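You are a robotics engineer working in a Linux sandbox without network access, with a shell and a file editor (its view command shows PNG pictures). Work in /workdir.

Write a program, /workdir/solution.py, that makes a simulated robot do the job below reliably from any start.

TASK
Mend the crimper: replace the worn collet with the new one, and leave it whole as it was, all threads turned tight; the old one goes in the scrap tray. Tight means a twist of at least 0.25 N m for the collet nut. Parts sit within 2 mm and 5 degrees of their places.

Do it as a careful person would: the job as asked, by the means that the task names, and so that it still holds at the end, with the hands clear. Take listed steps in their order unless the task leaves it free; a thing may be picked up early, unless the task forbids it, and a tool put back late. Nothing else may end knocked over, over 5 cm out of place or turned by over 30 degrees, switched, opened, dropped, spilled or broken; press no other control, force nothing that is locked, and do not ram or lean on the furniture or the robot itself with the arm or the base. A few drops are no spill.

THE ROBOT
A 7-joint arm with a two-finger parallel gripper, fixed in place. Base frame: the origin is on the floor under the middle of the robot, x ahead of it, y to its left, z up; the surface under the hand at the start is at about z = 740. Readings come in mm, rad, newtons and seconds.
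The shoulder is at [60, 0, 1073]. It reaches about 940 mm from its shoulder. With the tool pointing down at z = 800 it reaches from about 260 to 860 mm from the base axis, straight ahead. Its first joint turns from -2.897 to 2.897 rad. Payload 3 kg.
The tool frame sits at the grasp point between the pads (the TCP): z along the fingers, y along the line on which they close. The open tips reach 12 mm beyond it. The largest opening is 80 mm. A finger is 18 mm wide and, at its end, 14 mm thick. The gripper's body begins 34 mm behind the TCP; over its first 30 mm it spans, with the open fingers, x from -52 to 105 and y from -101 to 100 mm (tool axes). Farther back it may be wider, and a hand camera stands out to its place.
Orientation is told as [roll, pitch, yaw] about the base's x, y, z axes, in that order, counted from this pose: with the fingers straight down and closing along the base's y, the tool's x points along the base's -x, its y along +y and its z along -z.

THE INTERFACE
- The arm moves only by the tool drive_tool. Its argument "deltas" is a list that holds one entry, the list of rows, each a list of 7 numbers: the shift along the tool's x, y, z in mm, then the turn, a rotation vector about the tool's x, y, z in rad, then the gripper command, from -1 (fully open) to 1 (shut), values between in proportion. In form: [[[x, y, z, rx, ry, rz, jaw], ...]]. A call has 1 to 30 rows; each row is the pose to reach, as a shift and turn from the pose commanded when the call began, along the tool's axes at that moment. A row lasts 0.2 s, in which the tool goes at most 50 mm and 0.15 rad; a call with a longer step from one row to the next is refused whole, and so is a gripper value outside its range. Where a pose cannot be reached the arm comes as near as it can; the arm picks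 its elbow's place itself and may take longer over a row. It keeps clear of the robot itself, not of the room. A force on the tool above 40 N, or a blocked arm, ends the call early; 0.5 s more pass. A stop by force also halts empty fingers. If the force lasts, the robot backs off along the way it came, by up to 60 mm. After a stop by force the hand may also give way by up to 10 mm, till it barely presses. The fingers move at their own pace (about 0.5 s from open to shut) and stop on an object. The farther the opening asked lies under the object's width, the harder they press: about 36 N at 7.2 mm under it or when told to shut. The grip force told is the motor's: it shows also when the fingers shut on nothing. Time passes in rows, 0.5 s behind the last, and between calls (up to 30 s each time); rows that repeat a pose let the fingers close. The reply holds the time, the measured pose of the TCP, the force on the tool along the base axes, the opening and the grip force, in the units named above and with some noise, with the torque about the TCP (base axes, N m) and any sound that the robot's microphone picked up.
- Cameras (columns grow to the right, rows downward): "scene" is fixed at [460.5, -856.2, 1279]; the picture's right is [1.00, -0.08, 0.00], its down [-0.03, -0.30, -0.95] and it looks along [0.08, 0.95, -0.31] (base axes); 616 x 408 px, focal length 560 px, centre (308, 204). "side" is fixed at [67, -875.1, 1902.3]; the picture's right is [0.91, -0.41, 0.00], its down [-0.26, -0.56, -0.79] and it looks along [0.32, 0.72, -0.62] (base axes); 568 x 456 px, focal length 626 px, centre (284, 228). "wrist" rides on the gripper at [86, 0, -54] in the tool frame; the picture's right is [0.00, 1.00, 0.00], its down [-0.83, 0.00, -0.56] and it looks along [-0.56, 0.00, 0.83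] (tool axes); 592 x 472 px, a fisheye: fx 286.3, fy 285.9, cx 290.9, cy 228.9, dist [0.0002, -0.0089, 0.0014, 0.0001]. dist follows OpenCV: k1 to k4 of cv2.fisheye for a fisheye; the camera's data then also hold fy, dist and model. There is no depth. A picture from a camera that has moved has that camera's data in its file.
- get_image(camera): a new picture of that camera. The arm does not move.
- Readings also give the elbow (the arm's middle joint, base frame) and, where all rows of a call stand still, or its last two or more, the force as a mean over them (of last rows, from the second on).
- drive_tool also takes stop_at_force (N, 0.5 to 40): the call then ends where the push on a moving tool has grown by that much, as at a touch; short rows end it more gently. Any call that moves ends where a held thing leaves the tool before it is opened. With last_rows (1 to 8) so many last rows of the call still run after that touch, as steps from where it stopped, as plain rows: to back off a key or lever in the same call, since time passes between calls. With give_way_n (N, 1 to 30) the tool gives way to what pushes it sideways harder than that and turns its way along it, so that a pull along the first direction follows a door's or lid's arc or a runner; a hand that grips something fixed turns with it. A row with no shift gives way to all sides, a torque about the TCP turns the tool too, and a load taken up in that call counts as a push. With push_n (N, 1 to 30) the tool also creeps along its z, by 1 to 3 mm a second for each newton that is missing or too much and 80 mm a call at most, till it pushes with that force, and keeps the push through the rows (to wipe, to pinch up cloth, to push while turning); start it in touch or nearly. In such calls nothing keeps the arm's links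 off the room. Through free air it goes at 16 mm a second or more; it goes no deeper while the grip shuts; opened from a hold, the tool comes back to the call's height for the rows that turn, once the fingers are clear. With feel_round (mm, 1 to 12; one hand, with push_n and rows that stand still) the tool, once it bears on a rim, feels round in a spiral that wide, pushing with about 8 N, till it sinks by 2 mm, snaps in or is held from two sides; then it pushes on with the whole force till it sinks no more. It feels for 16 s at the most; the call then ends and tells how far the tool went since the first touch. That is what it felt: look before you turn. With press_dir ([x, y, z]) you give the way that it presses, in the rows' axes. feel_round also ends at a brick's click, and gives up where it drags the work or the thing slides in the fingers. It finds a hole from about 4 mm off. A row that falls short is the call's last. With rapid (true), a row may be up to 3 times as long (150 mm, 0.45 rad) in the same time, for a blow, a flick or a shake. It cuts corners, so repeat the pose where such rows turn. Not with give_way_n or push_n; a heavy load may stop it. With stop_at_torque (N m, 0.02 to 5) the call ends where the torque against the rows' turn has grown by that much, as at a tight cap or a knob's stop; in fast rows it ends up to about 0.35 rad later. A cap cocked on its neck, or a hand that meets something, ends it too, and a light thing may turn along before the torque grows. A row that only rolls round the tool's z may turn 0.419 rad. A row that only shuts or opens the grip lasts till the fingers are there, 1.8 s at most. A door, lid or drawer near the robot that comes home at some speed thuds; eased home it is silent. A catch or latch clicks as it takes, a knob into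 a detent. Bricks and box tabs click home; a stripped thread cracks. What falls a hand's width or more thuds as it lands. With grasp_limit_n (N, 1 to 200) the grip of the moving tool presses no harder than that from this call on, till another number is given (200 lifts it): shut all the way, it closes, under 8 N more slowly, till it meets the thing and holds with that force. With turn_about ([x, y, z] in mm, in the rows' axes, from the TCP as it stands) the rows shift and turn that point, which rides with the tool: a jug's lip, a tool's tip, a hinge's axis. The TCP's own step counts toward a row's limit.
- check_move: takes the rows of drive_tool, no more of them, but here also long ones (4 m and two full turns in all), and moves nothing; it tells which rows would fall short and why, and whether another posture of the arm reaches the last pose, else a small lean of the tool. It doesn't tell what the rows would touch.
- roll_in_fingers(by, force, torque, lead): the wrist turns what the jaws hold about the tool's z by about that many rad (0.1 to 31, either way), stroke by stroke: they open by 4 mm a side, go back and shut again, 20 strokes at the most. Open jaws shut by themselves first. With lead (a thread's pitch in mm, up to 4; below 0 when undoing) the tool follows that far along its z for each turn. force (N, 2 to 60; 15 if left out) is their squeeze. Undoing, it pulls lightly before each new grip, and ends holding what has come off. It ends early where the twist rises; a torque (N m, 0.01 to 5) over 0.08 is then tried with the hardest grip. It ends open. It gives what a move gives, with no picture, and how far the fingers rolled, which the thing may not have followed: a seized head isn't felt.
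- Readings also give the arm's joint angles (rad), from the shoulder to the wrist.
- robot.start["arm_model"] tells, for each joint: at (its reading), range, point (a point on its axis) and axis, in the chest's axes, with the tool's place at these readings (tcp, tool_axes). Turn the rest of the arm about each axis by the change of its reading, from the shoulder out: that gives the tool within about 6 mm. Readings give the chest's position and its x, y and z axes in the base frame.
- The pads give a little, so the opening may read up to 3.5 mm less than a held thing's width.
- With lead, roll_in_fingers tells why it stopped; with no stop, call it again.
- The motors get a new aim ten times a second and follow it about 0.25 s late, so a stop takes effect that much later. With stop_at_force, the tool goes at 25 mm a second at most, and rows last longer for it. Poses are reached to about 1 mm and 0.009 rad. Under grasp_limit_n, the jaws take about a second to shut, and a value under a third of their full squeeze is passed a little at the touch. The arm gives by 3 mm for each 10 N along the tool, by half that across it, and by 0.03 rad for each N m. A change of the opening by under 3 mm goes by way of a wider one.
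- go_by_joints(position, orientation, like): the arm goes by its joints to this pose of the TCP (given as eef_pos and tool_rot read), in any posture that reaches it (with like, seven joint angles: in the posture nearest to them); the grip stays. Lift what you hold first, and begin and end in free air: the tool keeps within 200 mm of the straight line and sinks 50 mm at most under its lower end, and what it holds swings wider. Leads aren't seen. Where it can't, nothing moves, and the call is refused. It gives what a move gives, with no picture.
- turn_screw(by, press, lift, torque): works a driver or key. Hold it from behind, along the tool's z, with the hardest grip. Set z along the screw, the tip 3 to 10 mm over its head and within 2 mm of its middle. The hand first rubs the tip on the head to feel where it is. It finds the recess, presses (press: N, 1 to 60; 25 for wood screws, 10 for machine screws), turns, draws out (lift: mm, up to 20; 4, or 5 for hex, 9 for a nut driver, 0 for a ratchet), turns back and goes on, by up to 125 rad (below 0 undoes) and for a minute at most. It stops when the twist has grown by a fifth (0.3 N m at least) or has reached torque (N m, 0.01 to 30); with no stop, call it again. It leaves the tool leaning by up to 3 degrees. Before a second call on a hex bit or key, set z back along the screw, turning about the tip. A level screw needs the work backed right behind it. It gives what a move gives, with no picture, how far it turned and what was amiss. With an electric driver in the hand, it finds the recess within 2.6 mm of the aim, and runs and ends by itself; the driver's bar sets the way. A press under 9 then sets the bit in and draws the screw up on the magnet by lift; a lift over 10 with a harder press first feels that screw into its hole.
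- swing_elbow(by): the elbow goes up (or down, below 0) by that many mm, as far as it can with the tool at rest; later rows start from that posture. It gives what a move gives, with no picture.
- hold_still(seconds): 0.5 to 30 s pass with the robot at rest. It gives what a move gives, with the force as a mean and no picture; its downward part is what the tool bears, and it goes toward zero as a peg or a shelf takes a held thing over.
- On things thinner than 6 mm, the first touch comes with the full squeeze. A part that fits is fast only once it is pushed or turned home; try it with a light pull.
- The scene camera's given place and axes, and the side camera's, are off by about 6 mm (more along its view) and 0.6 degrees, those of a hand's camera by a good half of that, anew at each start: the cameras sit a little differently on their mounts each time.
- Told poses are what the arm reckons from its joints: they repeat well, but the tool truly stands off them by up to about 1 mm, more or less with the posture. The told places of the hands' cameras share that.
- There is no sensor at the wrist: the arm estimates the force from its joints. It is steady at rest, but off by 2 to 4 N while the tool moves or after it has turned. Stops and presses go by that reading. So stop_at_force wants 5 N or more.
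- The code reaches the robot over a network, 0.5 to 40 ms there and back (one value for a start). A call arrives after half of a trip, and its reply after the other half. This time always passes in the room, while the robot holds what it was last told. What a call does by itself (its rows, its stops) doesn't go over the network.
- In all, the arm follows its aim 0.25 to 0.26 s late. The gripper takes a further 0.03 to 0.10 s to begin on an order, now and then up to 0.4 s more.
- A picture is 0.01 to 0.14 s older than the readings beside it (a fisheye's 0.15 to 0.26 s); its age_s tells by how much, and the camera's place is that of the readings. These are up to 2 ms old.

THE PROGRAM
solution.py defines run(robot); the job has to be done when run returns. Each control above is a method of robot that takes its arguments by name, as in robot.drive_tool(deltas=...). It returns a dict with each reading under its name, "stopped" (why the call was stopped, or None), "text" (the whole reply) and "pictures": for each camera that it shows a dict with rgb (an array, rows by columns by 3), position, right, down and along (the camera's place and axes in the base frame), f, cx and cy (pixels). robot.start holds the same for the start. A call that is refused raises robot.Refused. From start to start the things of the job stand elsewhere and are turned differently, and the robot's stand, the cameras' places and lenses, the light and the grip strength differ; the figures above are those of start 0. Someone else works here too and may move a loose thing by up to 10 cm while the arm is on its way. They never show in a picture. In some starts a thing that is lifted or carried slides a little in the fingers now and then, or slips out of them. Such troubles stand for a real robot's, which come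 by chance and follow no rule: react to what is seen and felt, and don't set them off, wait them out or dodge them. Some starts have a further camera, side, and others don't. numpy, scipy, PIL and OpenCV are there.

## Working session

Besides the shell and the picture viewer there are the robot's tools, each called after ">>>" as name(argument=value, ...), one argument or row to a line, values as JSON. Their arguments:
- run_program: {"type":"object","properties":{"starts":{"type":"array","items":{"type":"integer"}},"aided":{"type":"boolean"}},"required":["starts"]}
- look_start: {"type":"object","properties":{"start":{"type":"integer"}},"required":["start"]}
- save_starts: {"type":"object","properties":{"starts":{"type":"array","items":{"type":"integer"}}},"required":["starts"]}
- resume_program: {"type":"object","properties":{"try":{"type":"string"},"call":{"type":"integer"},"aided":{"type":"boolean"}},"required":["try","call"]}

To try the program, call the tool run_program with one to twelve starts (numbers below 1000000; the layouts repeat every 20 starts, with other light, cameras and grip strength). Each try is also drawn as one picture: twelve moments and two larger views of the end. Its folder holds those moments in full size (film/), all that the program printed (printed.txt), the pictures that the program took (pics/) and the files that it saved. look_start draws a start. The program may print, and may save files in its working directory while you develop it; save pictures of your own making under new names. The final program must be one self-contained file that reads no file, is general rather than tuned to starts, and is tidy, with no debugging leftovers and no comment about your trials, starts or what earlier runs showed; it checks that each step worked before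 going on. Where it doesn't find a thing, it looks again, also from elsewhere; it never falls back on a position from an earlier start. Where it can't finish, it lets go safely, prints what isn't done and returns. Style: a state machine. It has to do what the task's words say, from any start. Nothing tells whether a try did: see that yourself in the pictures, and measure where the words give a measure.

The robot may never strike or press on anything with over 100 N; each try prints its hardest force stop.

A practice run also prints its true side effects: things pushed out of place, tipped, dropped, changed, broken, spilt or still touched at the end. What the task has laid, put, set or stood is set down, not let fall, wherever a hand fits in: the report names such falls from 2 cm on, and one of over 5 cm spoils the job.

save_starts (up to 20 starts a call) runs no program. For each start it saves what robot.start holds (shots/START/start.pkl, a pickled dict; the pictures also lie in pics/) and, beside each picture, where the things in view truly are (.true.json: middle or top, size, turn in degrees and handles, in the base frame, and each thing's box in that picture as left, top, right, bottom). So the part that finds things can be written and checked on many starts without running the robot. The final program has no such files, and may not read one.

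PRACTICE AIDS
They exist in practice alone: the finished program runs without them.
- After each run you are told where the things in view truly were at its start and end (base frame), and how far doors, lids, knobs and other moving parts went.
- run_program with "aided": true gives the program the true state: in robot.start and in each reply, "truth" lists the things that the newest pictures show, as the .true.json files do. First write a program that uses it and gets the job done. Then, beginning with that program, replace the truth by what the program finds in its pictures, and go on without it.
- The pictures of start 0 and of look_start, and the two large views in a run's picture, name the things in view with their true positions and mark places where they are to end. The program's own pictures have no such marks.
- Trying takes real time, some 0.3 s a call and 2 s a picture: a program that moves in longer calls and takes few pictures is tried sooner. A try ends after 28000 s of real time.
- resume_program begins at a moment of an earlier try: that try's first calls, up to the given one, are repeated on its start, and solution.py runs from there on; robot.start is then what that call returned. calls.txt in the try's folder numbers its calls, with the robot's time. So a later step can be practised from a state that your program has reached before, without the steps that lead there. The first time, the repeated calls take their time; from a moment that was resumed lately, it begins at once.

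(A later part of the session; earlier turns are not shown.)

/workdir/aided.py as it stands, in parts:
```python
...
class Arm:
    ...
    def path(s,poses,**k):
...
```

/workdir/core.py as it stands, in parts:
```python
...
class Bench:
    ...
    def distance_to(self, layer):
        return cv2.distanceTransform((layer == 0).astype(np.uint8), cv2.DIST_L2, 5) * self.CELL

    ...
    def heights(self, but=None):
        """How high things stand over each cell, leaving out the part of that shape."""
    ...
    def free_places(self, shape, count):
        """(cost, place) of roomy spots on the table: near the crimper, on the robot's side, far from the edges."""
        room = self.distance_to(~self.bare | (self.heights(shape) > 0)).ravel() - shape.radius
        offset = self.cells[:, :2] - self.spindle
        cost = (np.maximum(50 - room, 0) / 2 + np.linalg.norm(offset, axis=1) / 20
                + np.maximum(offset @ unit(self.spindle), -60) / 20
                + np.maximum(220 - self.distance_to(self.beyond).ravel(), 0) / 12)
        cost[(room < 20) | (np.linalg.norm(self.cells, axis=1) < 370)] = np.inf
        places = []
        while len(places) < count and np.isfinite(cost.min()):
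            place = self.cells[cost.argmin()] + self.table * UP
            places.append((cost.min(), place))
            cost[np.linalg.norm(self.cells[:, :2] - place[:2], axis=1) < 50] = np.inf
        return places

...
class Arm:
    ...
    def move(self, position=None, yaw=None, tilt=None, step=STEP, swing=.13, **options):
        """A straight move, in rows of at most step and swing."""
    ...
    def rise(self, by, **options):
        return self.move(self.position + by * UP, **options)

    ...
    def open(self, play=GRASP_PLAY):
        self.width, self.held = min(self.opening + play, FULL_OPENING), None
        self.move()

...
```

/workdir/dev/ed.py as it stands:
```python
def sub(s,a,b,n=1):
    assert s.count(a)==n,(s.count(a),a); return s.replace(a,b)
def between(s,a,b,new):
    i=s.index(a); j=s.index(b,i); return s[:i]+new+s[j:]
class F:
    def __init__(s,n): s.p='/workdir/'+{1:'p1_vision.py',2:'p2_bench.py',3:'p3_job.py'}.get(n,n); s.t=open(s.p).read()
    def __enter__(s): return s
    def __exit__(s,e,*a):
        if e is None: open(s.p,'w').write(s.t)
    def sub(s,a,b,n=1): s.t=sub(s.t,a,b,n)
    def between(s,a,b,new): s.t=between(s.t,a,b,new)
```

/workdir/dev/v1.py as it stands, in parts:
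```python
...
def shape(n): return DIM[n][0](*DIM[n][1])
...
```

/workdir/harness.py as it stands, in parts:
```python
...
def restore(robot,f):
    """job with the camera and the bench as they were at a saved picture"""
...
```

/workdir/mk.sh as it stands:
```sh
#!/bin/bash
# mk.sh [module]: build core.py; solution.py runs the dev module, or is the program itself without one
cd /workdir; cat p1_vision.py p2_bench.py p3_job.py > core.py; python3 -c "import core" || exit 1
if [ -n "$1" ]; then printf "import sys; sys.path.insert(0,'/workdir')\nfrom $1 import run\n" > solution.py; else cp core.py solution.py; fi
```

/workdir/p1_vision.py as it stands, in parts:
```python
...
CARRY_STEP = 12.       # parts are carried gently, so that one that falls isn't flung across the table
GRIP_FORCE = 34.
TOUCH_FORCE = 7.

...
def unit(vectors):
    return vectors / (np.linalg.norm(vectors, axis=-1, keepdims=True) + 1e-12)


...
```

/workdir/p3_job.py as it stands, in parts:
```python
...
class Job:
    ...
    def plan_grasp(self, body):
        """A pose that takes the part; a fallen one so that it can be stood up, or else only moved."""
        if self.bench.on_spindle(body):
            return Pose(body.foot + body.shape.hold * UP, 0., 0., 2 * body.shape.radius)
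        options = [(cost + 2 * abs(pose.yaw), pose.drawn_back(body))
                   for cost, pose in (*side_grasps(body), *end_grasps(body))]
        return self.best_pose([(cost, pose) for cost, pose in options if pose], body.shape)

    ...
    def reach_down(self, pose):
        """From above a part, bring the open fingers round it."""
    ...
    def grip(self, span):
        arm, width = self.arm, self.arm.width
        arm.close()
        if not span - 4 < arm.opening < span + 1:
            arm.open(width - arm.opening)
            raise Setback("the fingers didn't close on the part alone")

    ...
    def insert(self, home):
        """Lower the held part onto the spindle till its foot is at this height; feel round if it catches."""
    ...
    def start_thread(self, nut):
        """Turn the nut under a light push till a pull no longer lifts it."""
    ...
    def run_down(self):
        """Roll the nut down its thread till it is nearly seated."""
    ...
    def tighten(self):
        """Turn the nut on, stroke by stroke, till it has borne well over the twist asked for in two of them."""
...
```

View /workdir/pics/t.png

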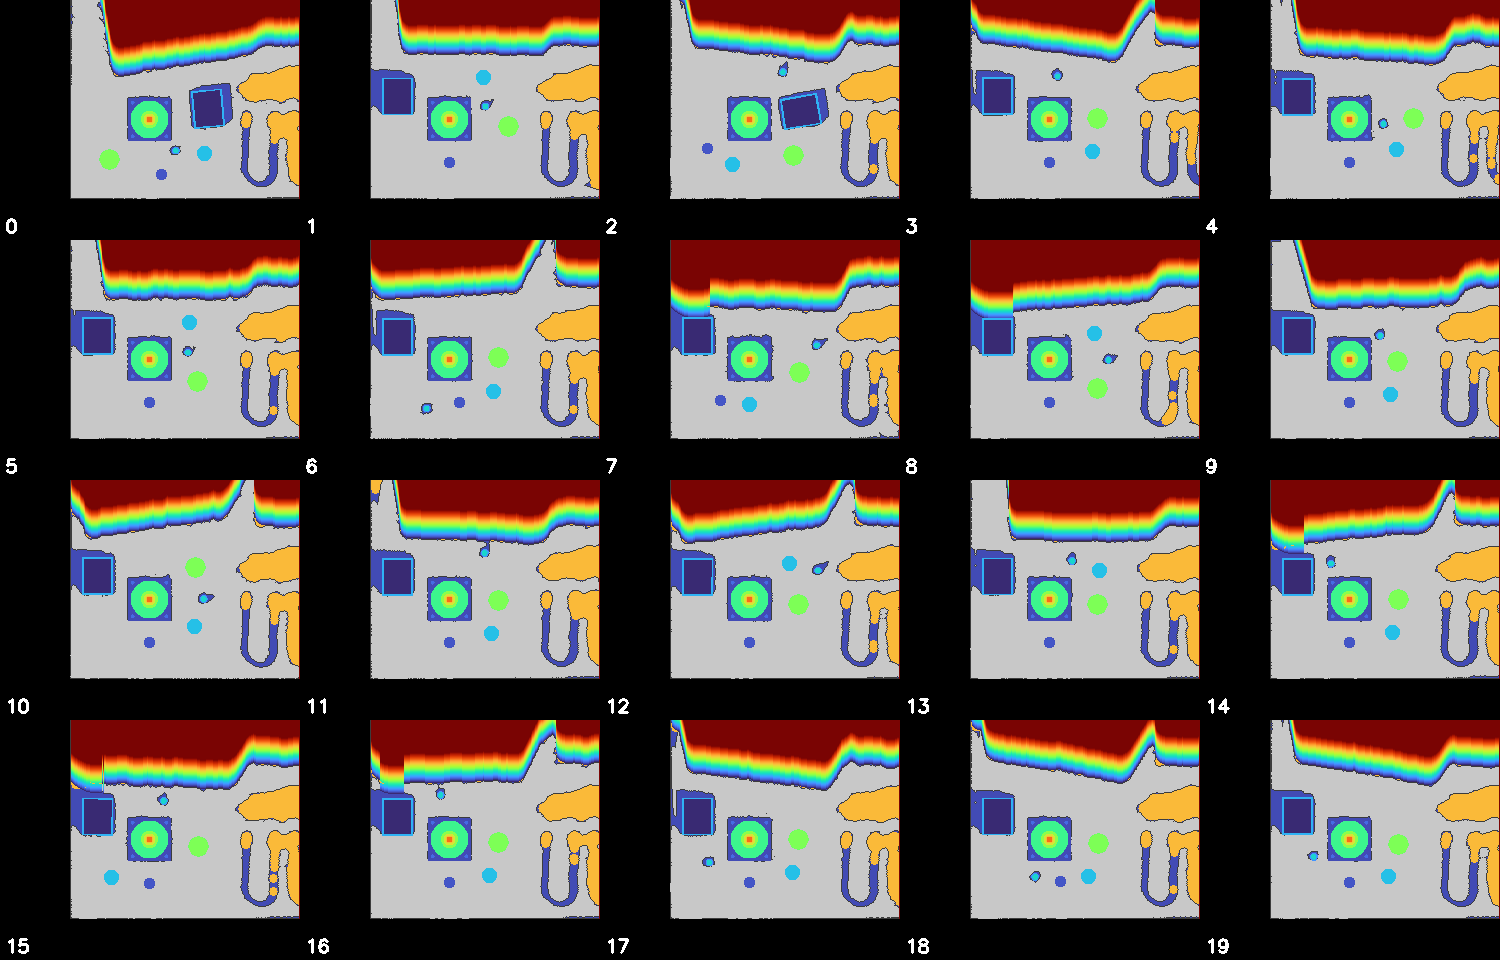

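```bash
cd /workdir && cp p2_bench.py dev/p2_before_park.py && cat > /tmp/e.py <<'E'
import sys; sys.path.insert(0,'/workdir/dev')
from ed import *
with F(2) as f:
    f.between('''        """(cost, place) of roomy spots on the table''','''        cost[(room < 20)''','''        """(cost, place) of roomy spots near the crimper, well in from the edges over which a part could roll."""
        room = self.distance_to(~self.bare | (self.heights(shape) > 0)).ravel() - shape.radius
        cost = (np.maximum(50 - room, 0) / 2 + np.linalg.norm(self.cells[:, :2] - self.spindle, axis=1) / 20
                + np.maximum(260 - self.distance_to(self.beyond).ravel(), 0) / 6)
''')
E
python /tmp/e.py && cat p1_vision.py p2_bench.py p3_job.py > core.py && python dev/parks.py
```

```text
0 [610. 320.] edge 240 | -108 -174 yaw -0.0 e 132 h  0 |  111  -81 yaw  0.4 e 321 h  0 | -111  108 yaw -0.4 e 129 h  0
1 [510. 270.] edge 240 |  126  -99 yaw -0.0 e 339 h  0 |   21 -195 yaw -1.6 e 261 h  0 |  -33 -129 yaw  1.2 e 207 h  0
2 [560. 370.] edge 240 |  132  -21 yaw -0.8 e 261 h  1 |  -99 -132 yaw -0.0 e 141 h  0 | -111  108 yaw -0.4 e 129 h  0
3 [610. 321.] edge 240 |   33 -147 yaw -0.0 e 273 h  0 |  -69 -138 yaw -0.0 e 171 h  0 | -111  108 yaw -0.4 e 129 h  0
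4 [510. 170.] edge 240 |   75 -144 yaw -0.0 e 315 h  0 |  -57 -177 yaw -0.4 e 183 h  0 | -111  108 yaw -0.4 e 129 h  0
5 [661. 169.] edge 240 |  111 -120 yaw -0.0 e 351 h  0 |  -18 -192 yaw -0.8 e 222 h  0 |  -45 -120 yaw  1.2 e 195 h  0
6 [510. 320.] edge 240 |   24 -147 yaw -0.0 e 264 h  0 |  -78 -138 yaw -0.0 e 162 h  0 | -129  -30 yaw -0.0 e 111 h  0
7 [460. 370.] edge 240 |   81 -129 yaw -0.0 e 321 h  0 |  -21 -138 yaw -0.0 e 219 h  0 |  -75 -207 yaw -0.4 e 165 h  0
8 [510. 170.] edge 240 |   84 -138 yaw -0.0 e 324 h  0 |  -78 -138 yaw -0.0 e 162 h  0 |  -63 -216 yaw -0.8 e 177 h  0
9 [610. 369.] edge 240 |   21 -171 yaw  0.8 e 261 h  0 |  -75 -135 yaw -0.0 e 165 h  0 | -111  108 yaw -0.4 e 129 h  0
10 [559. 219.] edge 240 |  102 -135 yaw -0.0 e 342 h  0 |  138   15 yaw -0.0 e 225 h  8 |  -72 -129 yaw  0.8 e 168 h  0
11 [510. 220.] edge 240 |   21 -147 yaw -0.0 e 261 h  0 |  -78 -135 yaw -0.0 e 162 h  0 | -111  108 yaw -0.4 e 129 h  0
12 [610. 269.] edge 240 |  126 -114 yaw -0.0 e 354 h  0 |   21 -141 yaw -0.0 e 261 h  0 |  -33 -210 yaw -1.2 e 207 h  0
13 [510. 270.] edge 240 |   27 -147 yaw -0.0 e 267 h  0 |  -72 -135 yaw -0.0 e 168 h  0 | -111  108 yaw -0.4 e 129 h  0
14 [510. 320.] edge 240 |   21 -147 yaw -0.0 e 261 h  0 |  117 -114 yaw -0.4 e 354 h  0 |  -87 -177 yaw -0.0 e 153 h  0
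15 [610. 170.] edge 240 |   21 -147 yaw -0.0 e 261 h  0 |  -78 -135 yaw -0.0 e 162 h  0 | -111  108 yaw -0.4 e 129 h  0
16 [560. 220.] edge 240 |   21 -147 yaw -0.0 e 261 h  0 |  -78 -135 yaw -0.0 e 162 h  0 | -111  108 yaw -0.4 e 129 h  0
17 [560. 270.] edge 240 |   27 -147 yaw -0.0 e 267 h  0 |  -75 -144 yaw -0.0 e 165 h  0 | -129    0 yaw -0.0 e 111 h  0
18 [610. 220.] edge 240 |   21 -147 yaw -0.0 e 261 h  0 |  114 -111 yaw -0.4 e 351 h  6 |  -75 -180 yaw  0.4 e 165 h  0
19 [511. 170.] edge 240 |   21 -147 yaw -0.0 e 261 h  0 |  138   30 yaw -0.4 e 210 h  0 |  -87 -177 yaw -0.0 e 153 h  0
```

View /workdir/pics/t.png

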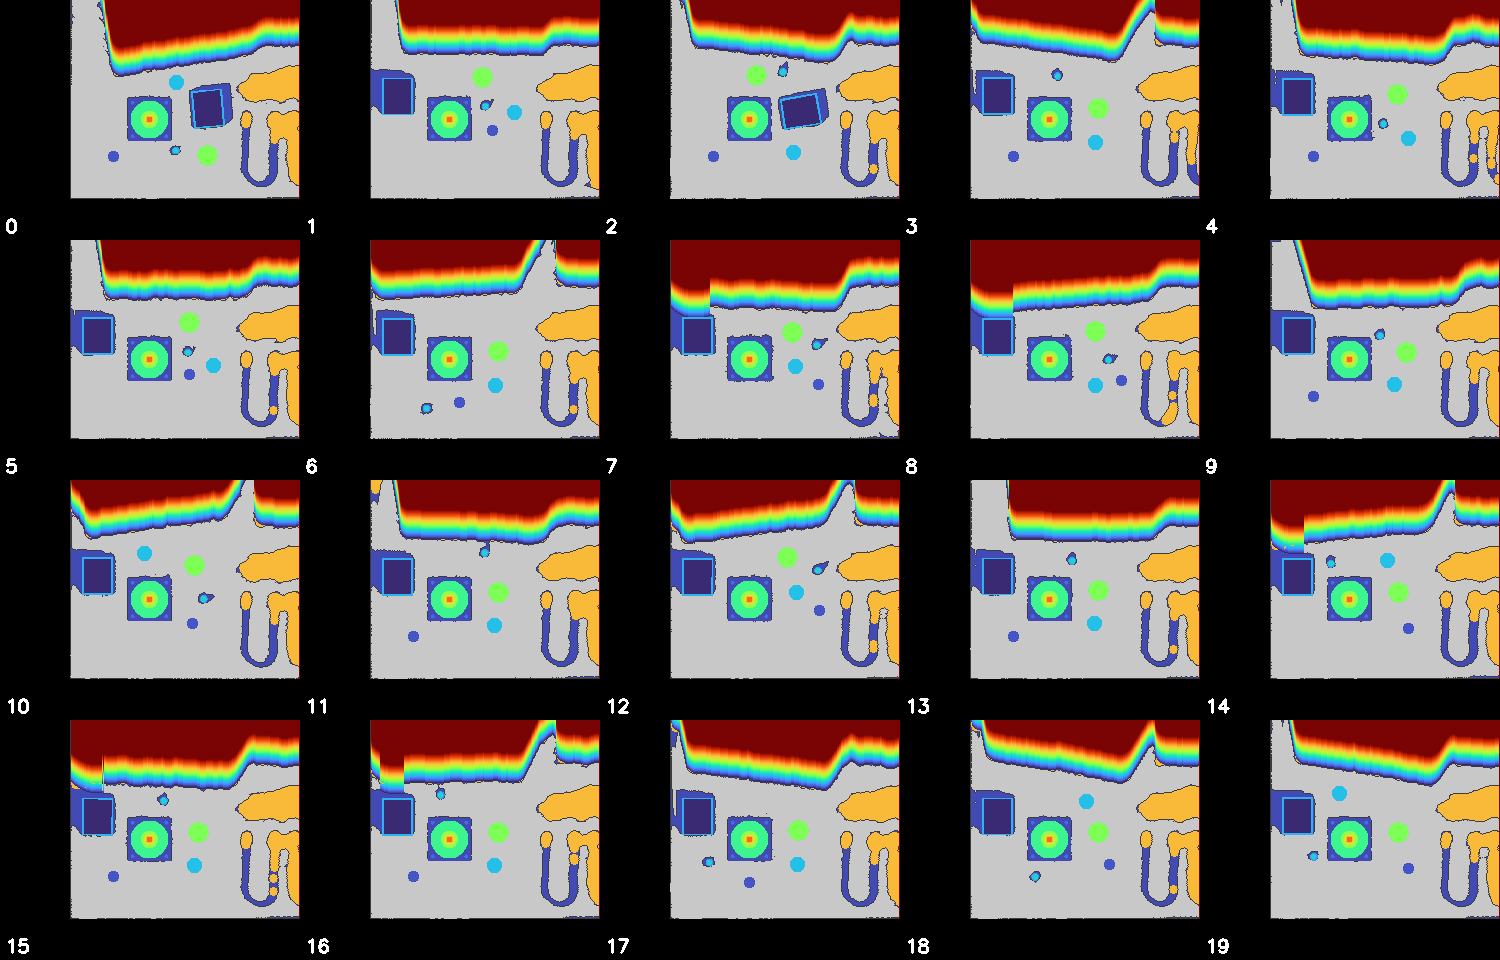

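```bash
cd /workdir && cp dev/p2_before_park.py p2_bench.py && cat > /tmp/e.py <<'E'
import sys; sys.path.insert(0,'/workdir/dev')
from ed import *
with F(2) as f:
    f.sub('''        offset = self.cells[:, :2] - self.spindle
''','''        offset, window = self.cells[:, :2] - self.spindle, int(2 * ROLLING_WAY / self.CELL)
        exposed = cv2.blur(self.beyond.astype(np.float32), (window, window)).ravel()
''')
    f.sub('''                + np.maximum(offset @ unit(self.spindle), -60) / 20
                + np.maximum(220 - self.distance_to(self.beyond).ravel(), 0) / 12)
''','''                + np.maximum(offset @ unit(self.spindle), -60) / 20 + 45 * exposed)
''')
with F(1) as f:
    f.sub('''GRIP_FORCE = 34.
''','''ROLLING_WAY = 260.     # how far such a part may roll all the same
GRIP_FORCE = 34.
''')
E
python /tmp/e.py && cat p1_vision.py p2_bench.py p3_job.py > core.py && python dev/parks.py
```

```text
0 [610. 320.] edge 240 | -108 -174 yaw -0.0 e 132 h  0 | -135    0 yaw -0.0 e 105 h  0 | -123   87 yaw -0.0 e 117 h  0
1 [510. 270.] edge 240 |  -39 -156 yaw -0.0 e 201 h  0 |  126 -102 yaw -0.0 e 342 h  0 |   90 -192 yaw  2.4 e 330 h  0
2 [560. 370.] edge 240 | -108 -132 yaw -0.0 e 132 h  0 | -135   30 yaw -0.0 e 105 h  0 | -105  114 yaw -0.4 e 126 h  0
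3 [610. 321.] edge 240 |   21 -150 yaw -0.0 e 261 h  0 |  -78 -135 yaw -0.0 e 162 h  0 | -129  -21 yaw -0.0 e 111 h  0
4 [510. 170.] edge 240 |   66 -156 yaw -0.0 e 306 h  0 |  -75 -162 yaw -0.0 e 165 h  0 | -129  -27 yaw -0.0 e 111 h  0
5 [661. 169.] edge 240 |  -66 -144 yaw -0.0 e 174 h  0 |  111 -120 yaw -0.0 e 351 h  0 | -129   30 yaw -0.0 e 111 h  0
6 [510. 320.] edge 240 |   21 -147 yaw -0.0 e 261 h  0 |  -81 -138 yaw -0.0 e 159 h  0 | -129  -30 yaw -0.0 e 111 h  0
7 [460. 370.] edge 240 |  -39 -150 yaw -0.0 e 201 h  0 | -135  -36 yaw -0.0 e 105 h  0 | -129 -123 yaw -0.4 e 111 h  0
8 [510. 170.] edge 240 |   84 -138 yaw -0.0 e 324 h  0 |  -78 -138 yaw -0.0 e 162 h  0 | -129  -30 yaw -0.0 e 111 h  0
9 [610. 369.] edge 240 |   21 -171 yaw  0.8 e 261 h  0 |  -75 -135 yaw -0.0 e 165 h  0 | -129  -30 yaw -0.0 e 111 h  0
10 [559. 219.] edge 240 |   96 -138 yaw -0.0 e 336 h  0 |  -81 -135 yaw -0.0 e 159 h  0 | -129  -21 yaw -0.0 e 111 h  0
11 [510. 220.] edge 240 |   21 -147 yaw -0.0 e 261 h  0 |  -81 -135 yaw -0.0 e 159 h  0 | -129  -30 yaw -0.0 e 111 h  0
12 [610. 269.] edge 240 |    9 -150 yaw -0.0 e 249 h  0 |  -90 -132 yaw -0.0 e 150 h  0 | -129  -30 yaw -0.0 e 111 h  0
13 [510. 270.] edge 240 |   21 -150 yaw -0.0 e 261 h  0 |  -78 -135 yaw -0.0 e 162 h  0 | -129  -21 yaw -0.0 e 111 h  0
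14 [510. 320.] edge 240 |   21 -147 yaw -0.0 e 261 h  0 |  117 -114 yaw -0.4 e 354 h  0 |  -87 -177 yaw -0.0 e 153 h  0
15 [610. 170.] edge 240 |   21 -147 yaw -0.0 e 261 h  0 |  -81 -135 yaw -0.0 e 159 h  0 | -132  -21 yaw -0.0 e 108 h  0
16 [560. 220.] edge 240 |   21 -147 yaw -0.0 e 261 h  0 |  -81 -135 yaw -0.0 e 159 h  0 | -129  -21 yaw -0.0 e 111 h  0
17 [560. 270.] edge 240 |   21 -150 yaw -0.0 e 261 h  0 |  -81 -141 yaw -0.0 e 159 h  0 | -132  -21 yaw -0.0 e 108 h  0
18 [610. 220.] edge 240 |   21 -147 yaw -0.0 e 261 h  0 |  -81 -135 yaw -0.0 e 159 h  0 | -129  -36 yaw -0.0 e 111 h  0
19 [511. 170.] edge 240 |   21 -147 yaw -0.0 e 261 h  0 |  -81 -135 yaw -0.0 e 159 h  0 | -129  -36 yaw -0.0 e 111 h  0
```

```bash
cd /workdir && f=$(grep -B3 "^    roll" runs/071_start6/log.txt | grep "locate collet nut" | tail -1); echo "$f"; n=$(echo $f | sed 's/#\([0-9]*\).*/\1/'); ls runs/071_start6/x_0${n}*pkl; grep get_image runs/071_start6/calls.txt | sed -n ${n}p; cat > probe.py <<E
import sys; sys.path.insert(0,'/workdir')
import glob, numpy as np, core as S, harness as H
def run(robot):
    job,spy=H.restore(robot,glob.glob('/workdir/runs/071_start6/x_0${n}_*.pkl')[0]); arm=job.arm; b=job.bench
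    def nut():
        t={x['name']:x for x in robot.get_image(camera='wrist')['truth']}['collet nut']; return t['centre'][2],t['yaw']
    ft=job.firm_twist
    def g(p):
        r=ft(p); print('stroke %.2f'%r,nut()); return r
    job.firm_twist=g
    job.start_thread(b.parts[S.NUT]); print('started',nut()); job.run_down(); print('run down',nut()); job.tighten()
    job.reach_down(job.plan_grasp(b.parts[S.NUT])); job.grip(43.2); out=[]
    for i in range(22):
        arm.move(yaw=arm.yaw+.012,swing=.06); out.append(round(arm.reading['wrist_torque'][2],2))
    print('undo',out,nut()); arm.open(); arm.rise(50)
E
./mk.sh probe
```

```text
  #46 locate collet nut [509.64 320.31 829.81] lean 0.00 0.82 err [-0.36  0.31 -0.19] true tilt 0
runs/071_start6/x_046_confirm.pkl
319 447.1 s get_image
```

>>> resume_program(
  try="071_start6",
  call=319,
  aided=true,
)

```text
start 6: the program ran to its end; ended at 676 s after 138 calls; force stops 0; side effects: none; picture: runs/072_start6/film.png
truly, at the start (base frame, mm): new collet middle [363.0, 389.0, 759.0], turned -66.0 degrees; collet nut middle [510.0, 320.0, 824.0], turned -90.0 degrees; finger guard middle [510.0, 320.0, 819.0], turned -90.0 degrees; scrap top [580.0, 475.0, 744.0], turned -90.0 degrees; scrap tray middle [580.0, 475.0, 755.0], turned -90.0 degrees
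truly, at the end (base frame, mm): new collet middle [510.0, 320.0, 820.0], turned -61.0 degrees; thrust ring middle [510.0, 321.0, 831.0], turned -90.0 degrees; collet nut middle [510.0, 320.0, 824.0], turned -26.0 degrees; finger guard middle [513.0, 173.0, 769.0], turned -90.0 degrees; worn collet middle [578.0, 476.0, 763.0], turned -90.0 degrees; scrap top [580.0, 475.0, 744.0], turned -90.0 degrees; scrap tray middle [580.0, 475.0, 755.0], turned -90.0 degrees; leaflet middle [799.0, 329.0, 873.0], turned -88.0 degrees; red plug middle [509.0, 32.0, 746.0], turned -90.0 degrees; red air hose middle [393.0, -10.0, 743.0]; red plug middle [509.0, -52.0, 746.0], turned -90.0 degrees; green plug middle [509.0, -108.0, 746.0], turned -90.0 degrees
started (829.0, 43.0)
    roll 16.005 None [510.3, 320.3, 830.7] [0.007, 0.003, 0.061] 
run down (825.0, -154.0)
stroke 0.03 (825.0, 107.0)
stroke -0.03 (824.0, 11.0)
stroke 0.37 (824.0, -26.0)
stroke 0.39 (824.0, -28.0)
Twist on the collet nut: 0.39 N m
undo [-0.1, -0.42, -0.42, -0.34, -0.27, -0.28, -0.25, -0.06, -0.19, -0.11, -0.14, -0.69, -0.64, -0.8, -0.72, -0.55, -0.64, -0.33, -0.58, -0.71, -0.55, -0.6] (824.0, -26.0)
```

```bash
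cd /workdir && ./mk.sh && cp solution.py dev/final_c.py && (python -m pyflakes solution.py 2>&1 | head); awk 'length>120' solution.py | wc -l; grep -n "open(\|import\|truth\|print(" solution.py | grep -v "arm.open\|def open"; for n in $(grep -o "^[A-Z_]\{3,\}" solution.py | sort -u); do c=$(grep -cw $n solution.py); [ $c -lt 2 ] && echo unused $n; done; ls runs | sed 's/.*start//' | sort -n | uniq | tr '\n' ' '
```

```text
python3.13: No module named pyflakes
0
11:import contextlib
12:import enum
13:import itertools
14:from dataclasses import dataclass, replace
15:from typing import NamedTuple
17:import cv2
18:import numpy as np
19:from scipy.spatial.transform import Rotation
635:    def footprint(self, points):
696:        known = self.footprint(circle(PLATE_REACH + 22, 0, 24) + self.crimper.foot)
698:            known |= cv2.dilate(self.footprint(body.corners()), disc(8))
700:            known |= self.footprint(self.tray.rectangle(25, 0))
705:            own = cv2.dilate(self.footprint(self.parts[but].corners()), disc(6))
719:        heights[self.footprint(circle(PLATE_REACH, 0, 4, np.pi / 4) + self.crimper.foot) > 0] = PLATE_TOP
721:            heights[self.footprint(circle(5, 0, 8) + bolt) > 0] = BOLT_TOP
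723:            heights[self.footprint(self.tray.rectangle(0, 0)) > 0] = TRAY.height
724:            heights[self.footprint(self.tray.rectangle(-5, 0)) > 0] = TRAY_FLOOR
727:                heights = np.maximum(heights, self.footprint(corners) * (corners[:, 2].max() - self.table))
1038:                    print("Not done:", "; ".join(step.value for step in to_do))
1046:                    print("Done:", to_do.pop(0).value)
1050:                print(f"Setback ({state.value}): {trouble}")
1379:            bench.bare[bench.footprint(circle(radius, 0, 16) + place) > 0] = False
1682:                print(f"Twist on the collet nut: {max(twists):.2f} N m")
0 1 2 3 4 5 6 7 8 9 10 11 12 13 14 15 16 17 18 19 20 21 22 23 24 25 26 27 28 29 30 31 32 33 34 35 36 37 38 39 40 41 42 43 44 45 46 47 48 49 50 51 
```

>>> run_program(
  starts=[60,61,62,63,64,65,66,67,68,69,70,71],
)

```text
start 60: the program ran to its end; ended at 640 s after 419 calls; force stops 0; side effects: none; picture: runs/073_start60/film.png
truly, at the start (base frame, mm): new collet middle [517.0, 241.0, 759.0], turned 42.0 degrees; finger guard middle [610.0, 320.0, 819.0], turned -90.0 degrees; scrap top [643.0, 145.0, 744.0], turned 95.0 degrees
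truly, at the end (base frame, mm): new collet middle [610.0, 320.0, 820.0], turned 44.0 degrees; collet nut middle [610.0, 320.0, 824.0], turned 9.0 degrees; finger guard middle [610.0, 320.0, 819.0], turned -90.0 degrees; worn collet middle [642.0, 145.0, 763.0], turned -167.0 degrees; scrap top [643.0, 145.0, 744.0], turned 95.0 degrees; scrap tray middle [643.0, 145.0, 755.0], turned 95.0 degrees; red plug middle [609.0, 32.0, 746.0], turned -90.0 degrees; leaflet middle [870.0, 232.0, 873.0], turned -80.0 degrees; red air hose middle [493.0, -10.0, 743.0]
Done: find the crimper, the tray and the new collet
Done: take off the finger guard
Done: take off the collet nut
Done: take off the thrust ring
Done: put the worn collet in the scrap tray
Done: fit the new collet
Done: fit the thrust ring
Twist on the collet nut: 0.38 N m
Done: screw the collet nut on and tighten it
Done: fit the finger guard
Done: check the finished job

start 61: the program ran to its end; ended at 699 s after 455 calls; force stops 0; side effects: none; picture: runs/073_start61/film.png
truly, at the start (base frame, mm): new collet middle [549.0, 162.0, 759.0], turned -130.0 degrees; collet nut middle [510.0, 270.0, 824.0], turned -90.0 degrees; finger guard middle [510.0, 270.0, 819.0], turned -90.0 degrees; worn collet middle [510.0, 270.0, 820.0], turned -90.0 degrees; scrap top [580.0, 425.0, 744.0], turned -90.0 degrees; scrap tray middle [580.0, 425.0, 755.0], turned -90.0 degrees
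truly, at the end (base frame, mm): new collet middle [510.0, 270.0, 820.0], turned -105.0 degrees; collet nut middle [510.0, 270.0, 824.0], turned 61.0 degrees; finger guard middle [510.0, 270.0, 819.0], turned -159.0 degrees; worn collet middle [580.0, 426.0, 763.0], turned -90.0 degrees; scrap top [580.0, 425.0, 744.0], turned -90.0 degrees; scrap tray middle [580.0, 425.0, 755.0], turned -90.0 degrees; red plug middle [509.0, -18.0, 746.0], turned -90.0 degrees; red air hose middle [393.0, -60.0, 743.0]; leaflet middle [806.0, 194.0, 873.0], turned -90.0 degrees; red plug middle [509.0, -102.0, 746.0], turned -90.0 degrees
Done: find the crimper, the tray and the new collet
Done: take off the finger guard
Setback (take off the collet nut): the collet nut slipped out of the fingers
Done: take off the collet nut
Done: take off the thrust ring
Done: put the worn collet in the scrap tray
Done: fit the new collet
Done: fit the thrust ring
Twist on the collet nut: 0.40 N m
Done: screw the collet nut on and tighten it
Done: fit the finger guard
Done: check the finished job

start 62: the program ran to its end; ended at 657 s after 436 calls; force stops 0; side effects: none; picture: runs/073_start62/film.png
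truly, at the start (base frame, mm): new collet middle [702.0, 270.0, 759.0], turned 87.0 degrees; collet nut middle [560.0, 370.0, 824.0], turned -90.0 degrees; finger guard middle [560.0, 370.0, 819.0], turned -90.0 degrees; scrap top [584.0, 217.0, 744.0], turned 10.0 degrees; scrap tray middle [584.0, 217.0, 755.0], turned 10.0 degrees; red air hose middle [443.0, 40.0, 743.0]; red plug middle [559.0, 82.0, 746.0], turned -90.0 degrees; red plug middle [559.0, -2.0, 746.0], turned -90.0 degrees
truly, at the end (base frame, mm): new collet middle [560.0, 370.0, 820.0], turned 60.0 degrees; collet nut middle [560.0, 370.0, 824.0], turned 3.0 degrees; finger guard middle [560.0, 370.0, 819.0], turned -90.0 degrees; worn collet middle [585.0, 217.0, 763.0], turned -78.0 degrees; scrap top [584.0, 217.0, 744.0], turned 10.0 degrees; scrap tray middle [584.0, 217.0, 755.0], turned 10.0 degrees; red plug middle [559.0, 82.0, 746.0], turned -90.0 degrees; red air hose middle [443.0, 40.0, 743.0]; leaflet middle [853.0, 317.0, 873.0], turned -96.0 degrees
Done: find the crimper, the tray and the new collet
Done: take off the finger guard
Done: take off the collet nut
Done: take off the thrust ring
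Done: put the worn collet in the scrap tray
Done: fit the new collet
Done: fit the thrust ring
Twist on the collet nut: 0.47 N m
Done: screw the collet nut on and tighten it
Done: fit the finger guard
Done: check the finished job

start 63: the program ran to its end; ended at 633 s after 420 calls; force stops 0; side effects: none; picture: runs/073_start63/film.png
truly, at the start (base frame, mm): new collet middle [739.0, 295.0, 759.0], turned -81.0 degrees; collet nut middle [610.0, 320.0, 824.0], turned -90.0 degrees; finger guard middle [610.0, 320.0, 819.0], turned -90.0 degrees; scrap top [680.0, 475.0, 744.0], turned -90.0 degrees; green air hose middle [493.0, -150.0, 743.0]; green plug middle [609.0, -108.0, 746.0], turned -90.0 degrees; green plug middle [609.0, -192.0, 746.0], turned -90.0 degrees; red air hose middle [493.0, -10.0, 743.0]; red plug middle [609.0, -52.0, 746.0], turned -90.0 degrees; red plug middle [609.0, 32.0, 746.0], turned -90.0 degrees
truly, at the end (base frame, mm): new collet middle [610.0, 320.0, 820.0], turned -104.0 degrees; collet nut middle [610.0, 320.0, 824.0], turned 8.0 degrees; finger guard middle [610.0, 320.0, 819.0], turned -90.0 degrees; worn collet middle [680.0, 476.0, 763.0], turned -90.0 degrees; scrap top [680.0, 475.0, 744.0], turned -90.0 degrees; scrap tray middle [680.0, 475.0, 755.0], turned -90.0 degrees; red plug middle [609.0, 32.0, 746.0], turned -90.0 degrees; red air hose middle [493.0, -10.0, 743.0]; leaflet middle [913.0, 308.0, 873.0], turned -98.0 degrees; red plug middle [609.0, -52.0, 746.0], turned -90.0 degrees
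Done: find the crimper, the tray and the new collet
Done: take off the finger guard
Done: take off the collet nut
Done: take off the thrust ring
Done: put the worn collet in the scrap tray
Done: fit the new collet
Done: fit the thrust ring
Twist on the collet nut: 0.48 N m
Done: screw the collet nut on and tighten it
Done: fit the finger guard
Done: check the finished job

start 64: the program ran to its end; ended at 676 s after 437 calls; force stops 0; side effects: none; picture: runs/073_start64/film.png
truly, at the start (base frame, mm): new collet middle [496.0, 69.0, 759.0], turned -113.0 degrees; finger guard middle [510.0, 170.0, 819.0], turned -90.0 degrees; scrap top [580.0, 325.0, 744.0], turned -90.0 degrees
truly, at the end (base frame, mm): new collet middle [510.0, 170.0, 820.0], turned -111.0 degrees; collet nut middle [510.0, 170.0, 824.0], turned 22.0 degrees; finger guard middle [510.0, 170.0, 819.0], turned -90.0 degrees; worn collet middle [580.0, 326.0, 763.0], turned -90.0 degrees; scrap top [580.0, 325.0, 744.0], turned -90.0 degrees; scrap tray middle [580.0, 325.0, 755.0], turned -90.0 degrees; red plug middle [509.0, -118.0, 746.0], turned -90.0 degrees; red air hose middle [393.0, -160.0, 743.0]; leaflet middle [787.0, 99.0, 873.0], turned -93.0 degrees
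Done: find the crimper, the tray and the new collet
Done: take off the finger guard
Done: take off the collet nut
Done: take off the thrust ring
Done: put the worn collet in the scrap tray
Done: fit the new collet
Done: fit the thrust ring
Twist on the collet nut: 0.41 N m
Done: screw the collet nut on and tighten it
Done: fit the finger guard
Done: check the finished job

start 65: the program ran to its end; ended at 611 s after 400 calls; force stops 0; side effects: none; picture: runs/073_start65/film.png
truly, at the start (base frame, mm): new collet middle [681.0, 55.0, 759.0], turned 170.0 degrees; finger guard middle [660.0, 170.0, 819.0], turned -90.0 degrees; worn collet middle [660.0, 170.0, 820.0], turned -90.0 degrees; scrap top [730.0, 325.0, 744.0], turned -90.0 degrees; red air hose middle [543.0, -160.0, 743.0]; green air hose middle [543.0, -300.0, 743.0]
truly, at the end (base frame, mm): new collet middle [660.0, 170.0, 820.0], turned -157.0 degrees; collet nut middle [660.0, 170.0, 824.0], turned 25.0 degrees; finger guard middle [660.0, 170.0, 819.0], turned -90.0 degrees; worn collet middle [729.0, 326.0, 763.0], turned -90.0 degrees; scrap top [730.0, 325.0, 744.0], turned -90.0 degrees; scrap tray middle [730.0, 325.0, 755.0], turned -90.0 degrees; red plug middle [659.0, -118.0, 746.0], turned -90.0 degrees; red air hose middle [543.0, -160.0, 743.0]; leaflet middle [939.0, 90.0, 873.0], turned -89.0 degrees; red plug middle [659.0, -202.0, 746.0], turned -90.0 degrees
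Done: find the crimper, the tray and the new collet
Done: take off the finger guard
Done: take off the collet nut
Done: take off the thrust ring
Done: put the worn collet in the scrap tray
Done: fit the new collet
Done: fit the thrust ring
Twist on the collet nut: 0.40 N m
Done: screw the collet nut on and tighten it
Done: fit the finger guard
Done: check the finished job

start 66: the program ran to its end; ended at 638 s after 420 calls; force stops 0; side effects: none; picture: runs/073_start66/film.png
truly, at the start (base frame, mm): new collet middle [363.0, 388.0, 759.0], turned -66.0 degrees; collet nut middle [510.0, 320.0, 824.0], turned -90.0 degrees; finger guard middle [510.0, 320.0, 819.0], turned -90.0 degrees; scrap top [580.0, 475.0, 744.0], turned -90.0 degrees
truly, at the end (base frame, mm): new collet middle [510.0, 320.0, 820.0], turned -66.0 degrees; collet nut middle [510.0, 320.0, 824.0], turned 4.0 degrees; finger guard middle [510.0, 320.0, 819.0], turned -90.0 degrees; worn collet middle [579.0, 476.0, 763.0], turned -99.0 degrees; scrap top [580.0, 475.0, 744.0], turned -90.0 degrees; scrap tray middle [580.0, 475.0, 755.0], turned -90.0 degrees; red plug middle [509.0, 32.0, 746.0], turned -90.0 degrees; red air hose middle [393.0, -10.0, 743.0]; leaflet middle [799.0, 329.0, 873.0], turned -88.0 degrees
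Done: find the crimper, the tray and the new collet
Done: take off the finger guard
Done: take off the collet nut
Done: take off the thrust ring
Done: put the worn collet in the scrap tray
Done: fit the new collet
Done: fit the thrust ring
Twist on the collet nut: 0.44 N m
Done: screw the collet nut on and tighten it
Done: fit the finger guard
Done: check the finished job

start 67: the program ran to its end; ended at 607 s after 401 calls; force stops 0; side effects: none; picture: runs/073_start67/film.png
truly, at the start (base frame, mm): new collet middle [503.0, 168.0, 759.0], turned 97.0 degrees; collet nut middle [460.0, 370.0, 824.0], turned -90.0 degrees; finger guard middle [460.0, 370.0, 819.0], turned -90.0 degrees; scrap top [530.0, 525.0, 744.0], turned -90.0 degrees; scrap tray middle [530.0, 525.0, 755.0], turned -90.0 degrees
truly, at the end (base frame, mm): new collet middle [460.0, 370.0, 820.0], turned 177.0 degrees; collet nut middle [460.0, 370.0, 824.0], turned -2.0 degrees; finger guard middle [460.0, 370.0, 819.0], turned -90.0 degrees; worn collet middle [529.0, 525.0, 763.0], turned -90.0 degrees; scrap top [530.0, 525.0, 744.0], turned -90.0 degrees; scrap tray middle [530.0, 525.0, 755.0], turned -90.0 degrees; leaflet middle [710.0, 314.0, 873.0], turned -91.0 degrees; red plug middle [459.0, 82.0, 746.0], turned -90.0 degrees; red air hose middle [343.0, 40.0, 743.0]; red plug middle [459.0, -2.0, 746.0], turned -90.0 degrees
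Done: find the crimper, the tray and the new collet
Done: take off the finger guard
Done: take off the collet nut
Done: take off the thrust ring
Done: put the worn collet in the scrap tray
Done: fit the new collet
Done: fit the thrust ring
Twist on the collet nut: 0.37 N m
Done: screw the collet nut on and tighten it
Done: fit the finger guard
Done: check the finished job

start 68: the program ran to its end; ended at 619 s after 401 calls; force stops 0; side effects: none; picture: runs/073_start68/film.png
truly, at the start (base frame, mm): new collet middle [509.0, -7.0, 759.0], turned -118.0 degrees; finger guard middle [510.0, 170.0, 819.0], turned -90.0 degrees; scrap top [580.0, 325.0, 744.0], turned -90.0 degrees; red air hose middle [393.0, -160.0, 743.0]; red plug middle [509.0, -118.0, 746.0], turned -90.0 degrees; red plug middle [509.0, -202.0, 746.0], turned -90.0 degrees
truly, at the end (base frame, mm): new collet middle [510.0, 170.0, 820.0], turned -119.0 degrees; collet nut middle [510.0, 170.0, 824.0], turned 20.0 degrees; finger guard middle [510.0, 170.0, 819.0], turned -90.0 degrees; worn collet middle [579.0, 326.0, 763.0], turned -90.0 degrees; scrap top [581.0, 325.0, 744.0], turned -90.0 degrees; scrap tray middle [581.0, 325.0, 755.0], turned -90.0 degrees; red plug middle [509.0, -118.0, 746.0], turned -90.0 degrees; leaflet middle [768.0, 84.0, 873.0], turned -85.0 degrees; red air hose middle [393.0, -160.0, 743.0]
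Done: find the crimper, the tray and the new collet
Done: take off the finger guard
Done: take off the collet nut
Done: take off the thrust ring
Done: put the worn collet in the scrap tray
Done: fit the new collet
Done: fit the thrust ring
Twist on the collet nut: 0.46 N m
Done: screw the collet nut on and tighten it
Done: fit the finger guard
Done: check the finished job

start 69: the program ran to its end; ended at 610 s after 404 calls; force stops 0; side effects: none; picture: runs/073_start69/film.png
truly, at the start (base frame, mm): new collet middle [681.0, 278.0, 759.0], turned 56.0 degrees; finger guard middle [610.0, 370.0, 819.0], turned -90.0 degrees; scrap top [680.0, 525.0, 744.0], turned -90.0 degrees
truly, at the end (base frame, mm): new collet middle [610.0, 370.0, 820.0], turned 55.0 degrees; collet nut middle [610.0, 370.0, 824.0], turned 6.0 degrees; finger guard middle [610.0, 370.0, 819.0], turned -44.0 degrees; worn collet middle [681.0, 528.0, 763.0], turned -67.0 degrees; scrap top [680.0, 525.0, 744.0], turned -90.0 degrees; scrap tray middle [680.0, 525.0, 755.0], turned -90.0 degrees; red plug middle [609.0, 82.0, 746.0], turned -90.0 degrees; leaflet middle [866.0, 271.0, 873.0], turned -88.0 degrees; red air hose middle [493.0, 40.0, 743.0]
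Done: find the crimper, the tray and the new collet
Done: take off the finger guard
Done: take off the collet nut
Done: take off the thrust ring
Done: put the worn collet in the scrap tray
Done: fit the new collet
Done: fit the thrust ring
Twist on the collet nut: 0.41 N m
Done: screw the collet nut on and tighten it
Done: fit the finger guard
Done: check the finished job

start 70: the program ran to its end; ended at 647 s after 425 calls; force stops 0; side effects: none; picture: runs/073_start70/film.png
truly, at the start (base frame, mm): new collet middle [562.0, 57.0, 759.0], turned 16.0 degrees; collet nut middle [560.0, 220.0, 824.0], turned -90.0 degrees; finger guard middle [560.0, 220.0, 819.0], turned -90.0 degrees; scrap top [630.0, 375.0, 744.0], turned -90.0 degrees; red plug middle [559.0, -68.0, 746.0], turned -90.0 degrees; red air hose middle [443.0, -110.0, 743.0]; red plug middle [559.0, -152.0, 746.0], turned -90.0 degrees; green plug middle [559.0, -208.0, 746.0], turned -90.0 degrees; green air hose middle [443.0, -250.0, 743.0]; green plug middle [559.0, -292.0, 746.0], turned -90.0 degrees
truly, at the end (base frame, mm): new collet middle [560.0, 220.0, 820.0], turned 13.0 degrees; collet nut middle [560.0, 220.0, 824.0], turned 14.0 degrees; finger guard middle [560.0, 220.0, 819.0], turned -90.0 degrees; worn collet middle [630.0, 377.0, 763.0], turned -90.0 degrees; scrap top [630.0, 375.0, 744.0], turned -90.0 degrees; scrap tray middle [630.0, 375.0, 755.0], turned -90.0 degrees; red plug middle [559.0, -68.0, 746.0], turned -90.0 degrees; red air hose middle [443.0, -110.0, 743.0]; leaflet middle [874.0, 214.0, 873.0], turned -81.0 degrees; red plug middle [559.0, -152.0, 746.0], turned -90.0 degrees
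Done: find the crimper, the tray and the new collet
Done: take off the finger guard
Done: take off the collet nut
Done: take off the thrust ring
Done: put the worn collet in the scrap tray
Done: fit the new collet
Setback (fit the thrust ring): the thrust ring slipped out of the fingers
Done: fit the thrust ring
Twist on the collet nut: 0.44 N m
Done: screw the collet nut on and tighten it
Done: fit the finger guard
Done: check the finished job

start 71: the program ran to its end; ended at 651 s after 434 calls; force stops 1, the hardest at 40 N; side effects: none; picture: runs/073_start71/film.png
truly, at the start (base frame, mm): new collet middle [649.0, 114.0, 759.0], turned -52.0 degrees; collet nut middle [510.0, 220.0, 824.0], turned -90.0 degrees; finger guard middle [510.0, 220.0, 819.0], turned -90.0 degrees; scrap top [580.0, 375.0, 744.0], turned -90.0 degrees; scrap tray middle [580.0, 375.0, 755.0], turned -90.0 degrees
truly, at the end (base frame, mm): new collet middle [510.0, 220.0, 820.0], turned 136.0 degrees; collet nut middle [510.0, 220.0, 824.0], turned 14.0 degrees; finger guard middle [510.0, 220.0, 819.0], turned -90.0 degrees; worn collet middle [578.0, 376.0, 763.0], turned -90.0 degrees; scrap top [580.0, 375.0, 744.0], turned -90.0 degrees; scrap tray middle [580.0, 375.0, 755.0], turned -90.0 degrees; red plug middle [509.0, -68.0, 746.0], turned -90.0 degrees; red air hose middle [393.0, -110.0, 743.0]; leaflet middle [786.0, 145.0, 873.0], turned -92.0 degrees; red plug middle [509.0, -152.0, 746.0], turned -90.0 degrees
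Done: find the crimper, the tray and the new collet
Done: take off the finger guard
Setback (take off the collet nut): the arm was stopped in row 1: the force on the tool passed its limit at 40 N (the readings are from after the stop); the commanded pose is now the measured one
Done: take off the collet nut
Done: take off the thrust ring
Done: put the worn collet in the scrap tray
Done: fit the new collet
Done: fit the thrust ring
Twist on the collet nut: 0.44 N m
Done: screw the collet nut on and tighten it
Done: fit the finger guard
Done: check the finished job
```

View /workdir/runs/073_start71/film.png

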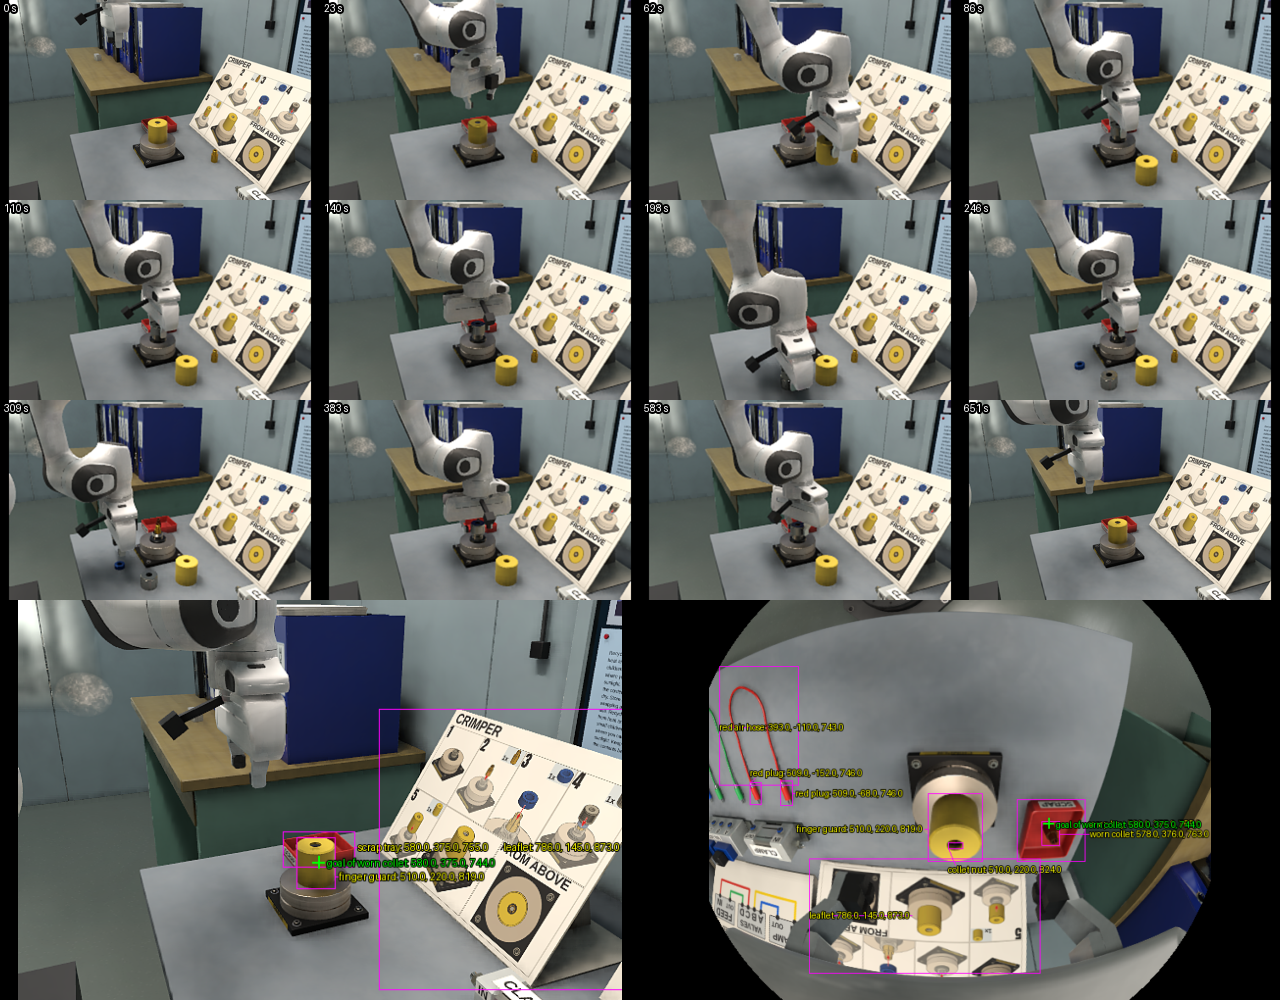

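```bash
cd /workdir; grep -n "get_image\|check_move" runs/073_start71/calls.txt | sed -n 12,32p | tr '\n' ';'; echo; sed -n 66,130p runs/073_start71/calls.txt | awk '{printf "%s:%s%s ",$1,$2,substr($4,1,1)}'; echo; sed -n 66,130p runs/073_start68/calls.txt | awk '{printf "%s:%s%s ",$1,$2,substr($4,1,1)}'
```

```text
41:41 57.1 s check_move;46:46 63.7 s get_image;51:51 72.3 s check_move;54:54 74.7 s get_image;58:58 78.9 s get_image;75:75 103.0 s get_image;129:129 184.8 s check_move;134:134 191.7 s get_image;139:139 200.5 s check_move;142:142 202.8 s get_image;146:146 207.2 s get_image;153:153 217.5 s check_move;158:158 224.0 s get_image;163:163 232.6 s check_move;167:167 235.8 s get_image;171:171 239.7 s get_image;178:178 249.8 s check_move;183:183 256.9 s get_image;190:190 268.0 s get_image;191:191 268.9 s check_move;195:195 276.7 s get_image;
66:92.0d 67:93.1d 68:94.0d 69:96.3d 70:97.2d 71:98.1d 72:99.2d 73:101.7d 74:103.0h 75:103.0g 76:104.2d 77:105.1d 78:107.8d 79:109.7d 80:110.6d 81:112.1d 82:113.2d 83:115.8d 84:116.9d 85:117.8d 86:120.1d 87:121.2d 88:123.7d 89:124.8d 90:125.8d 91:128.1d 92:129.2d 93:131.7d 94:132.8d 95:133.7d 96:136.0d 97:137.1d 98:139.6d 99:140.8d 100:141.7d 101:144.0d 102:145.1d 103:147.6d 104:148.7d 105:149.6d 106:151.9d 107:153.1d 108:155.6d 109:156.7d 110:157.6d 111:159.9d 112:161.0d 113:162.3d 114:163.2d 115:165.7d 116:166.8d 117:167.8d 118:170.1d 119:171.2d 120:172.5d 121:173.4d 122:175.9d 123:177.0d 124:177.9d 125:180.3d 126:181.4d 127:182.7d 128:184.4d 129:184.8c 130:185.8d 
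66:92.8d 67:93.9d 68:94.8d 69:97.2d 70:98.3d 71:100.8d 72:101.9d 73:102.9d 74:105.2d 75:106.3d 76:108.8d 77:110.0d 78:110.9d 79:113.2d 80:115.0d 81:117.5d 82:118.7d 83:119.6d 84:121.9d 85:123.1d 86:125.6d 87:126.7d 88:127.6d 89:130.0d 90:131.1d 91:133.6d 92:134.8d 93:135.7d 94:138.0d 95:139.2d 96:141.7d 97:142.8d 98:143.7d 99:146.1d 100:147.7d 101:149.0d 102:149.9d 103:152.5d 104:153.4d 105:154.3d 106:156.7d 107:157.8d 108:159.1d 109:160.1d 110:162.6d 111:163.7d 112:164.6d 113:167.0d 114:168.1d 115:169.4d 116:171.1d 117:171.5c 118:172.5d 119:175.8d 120:177.0d 121:178.3h 122:178.3g 123:180.2d 124:184.4d 125:185.3d 126:186.8d 127:187.1c 128:188.1d 129:189.4h 130:189.4g 
```

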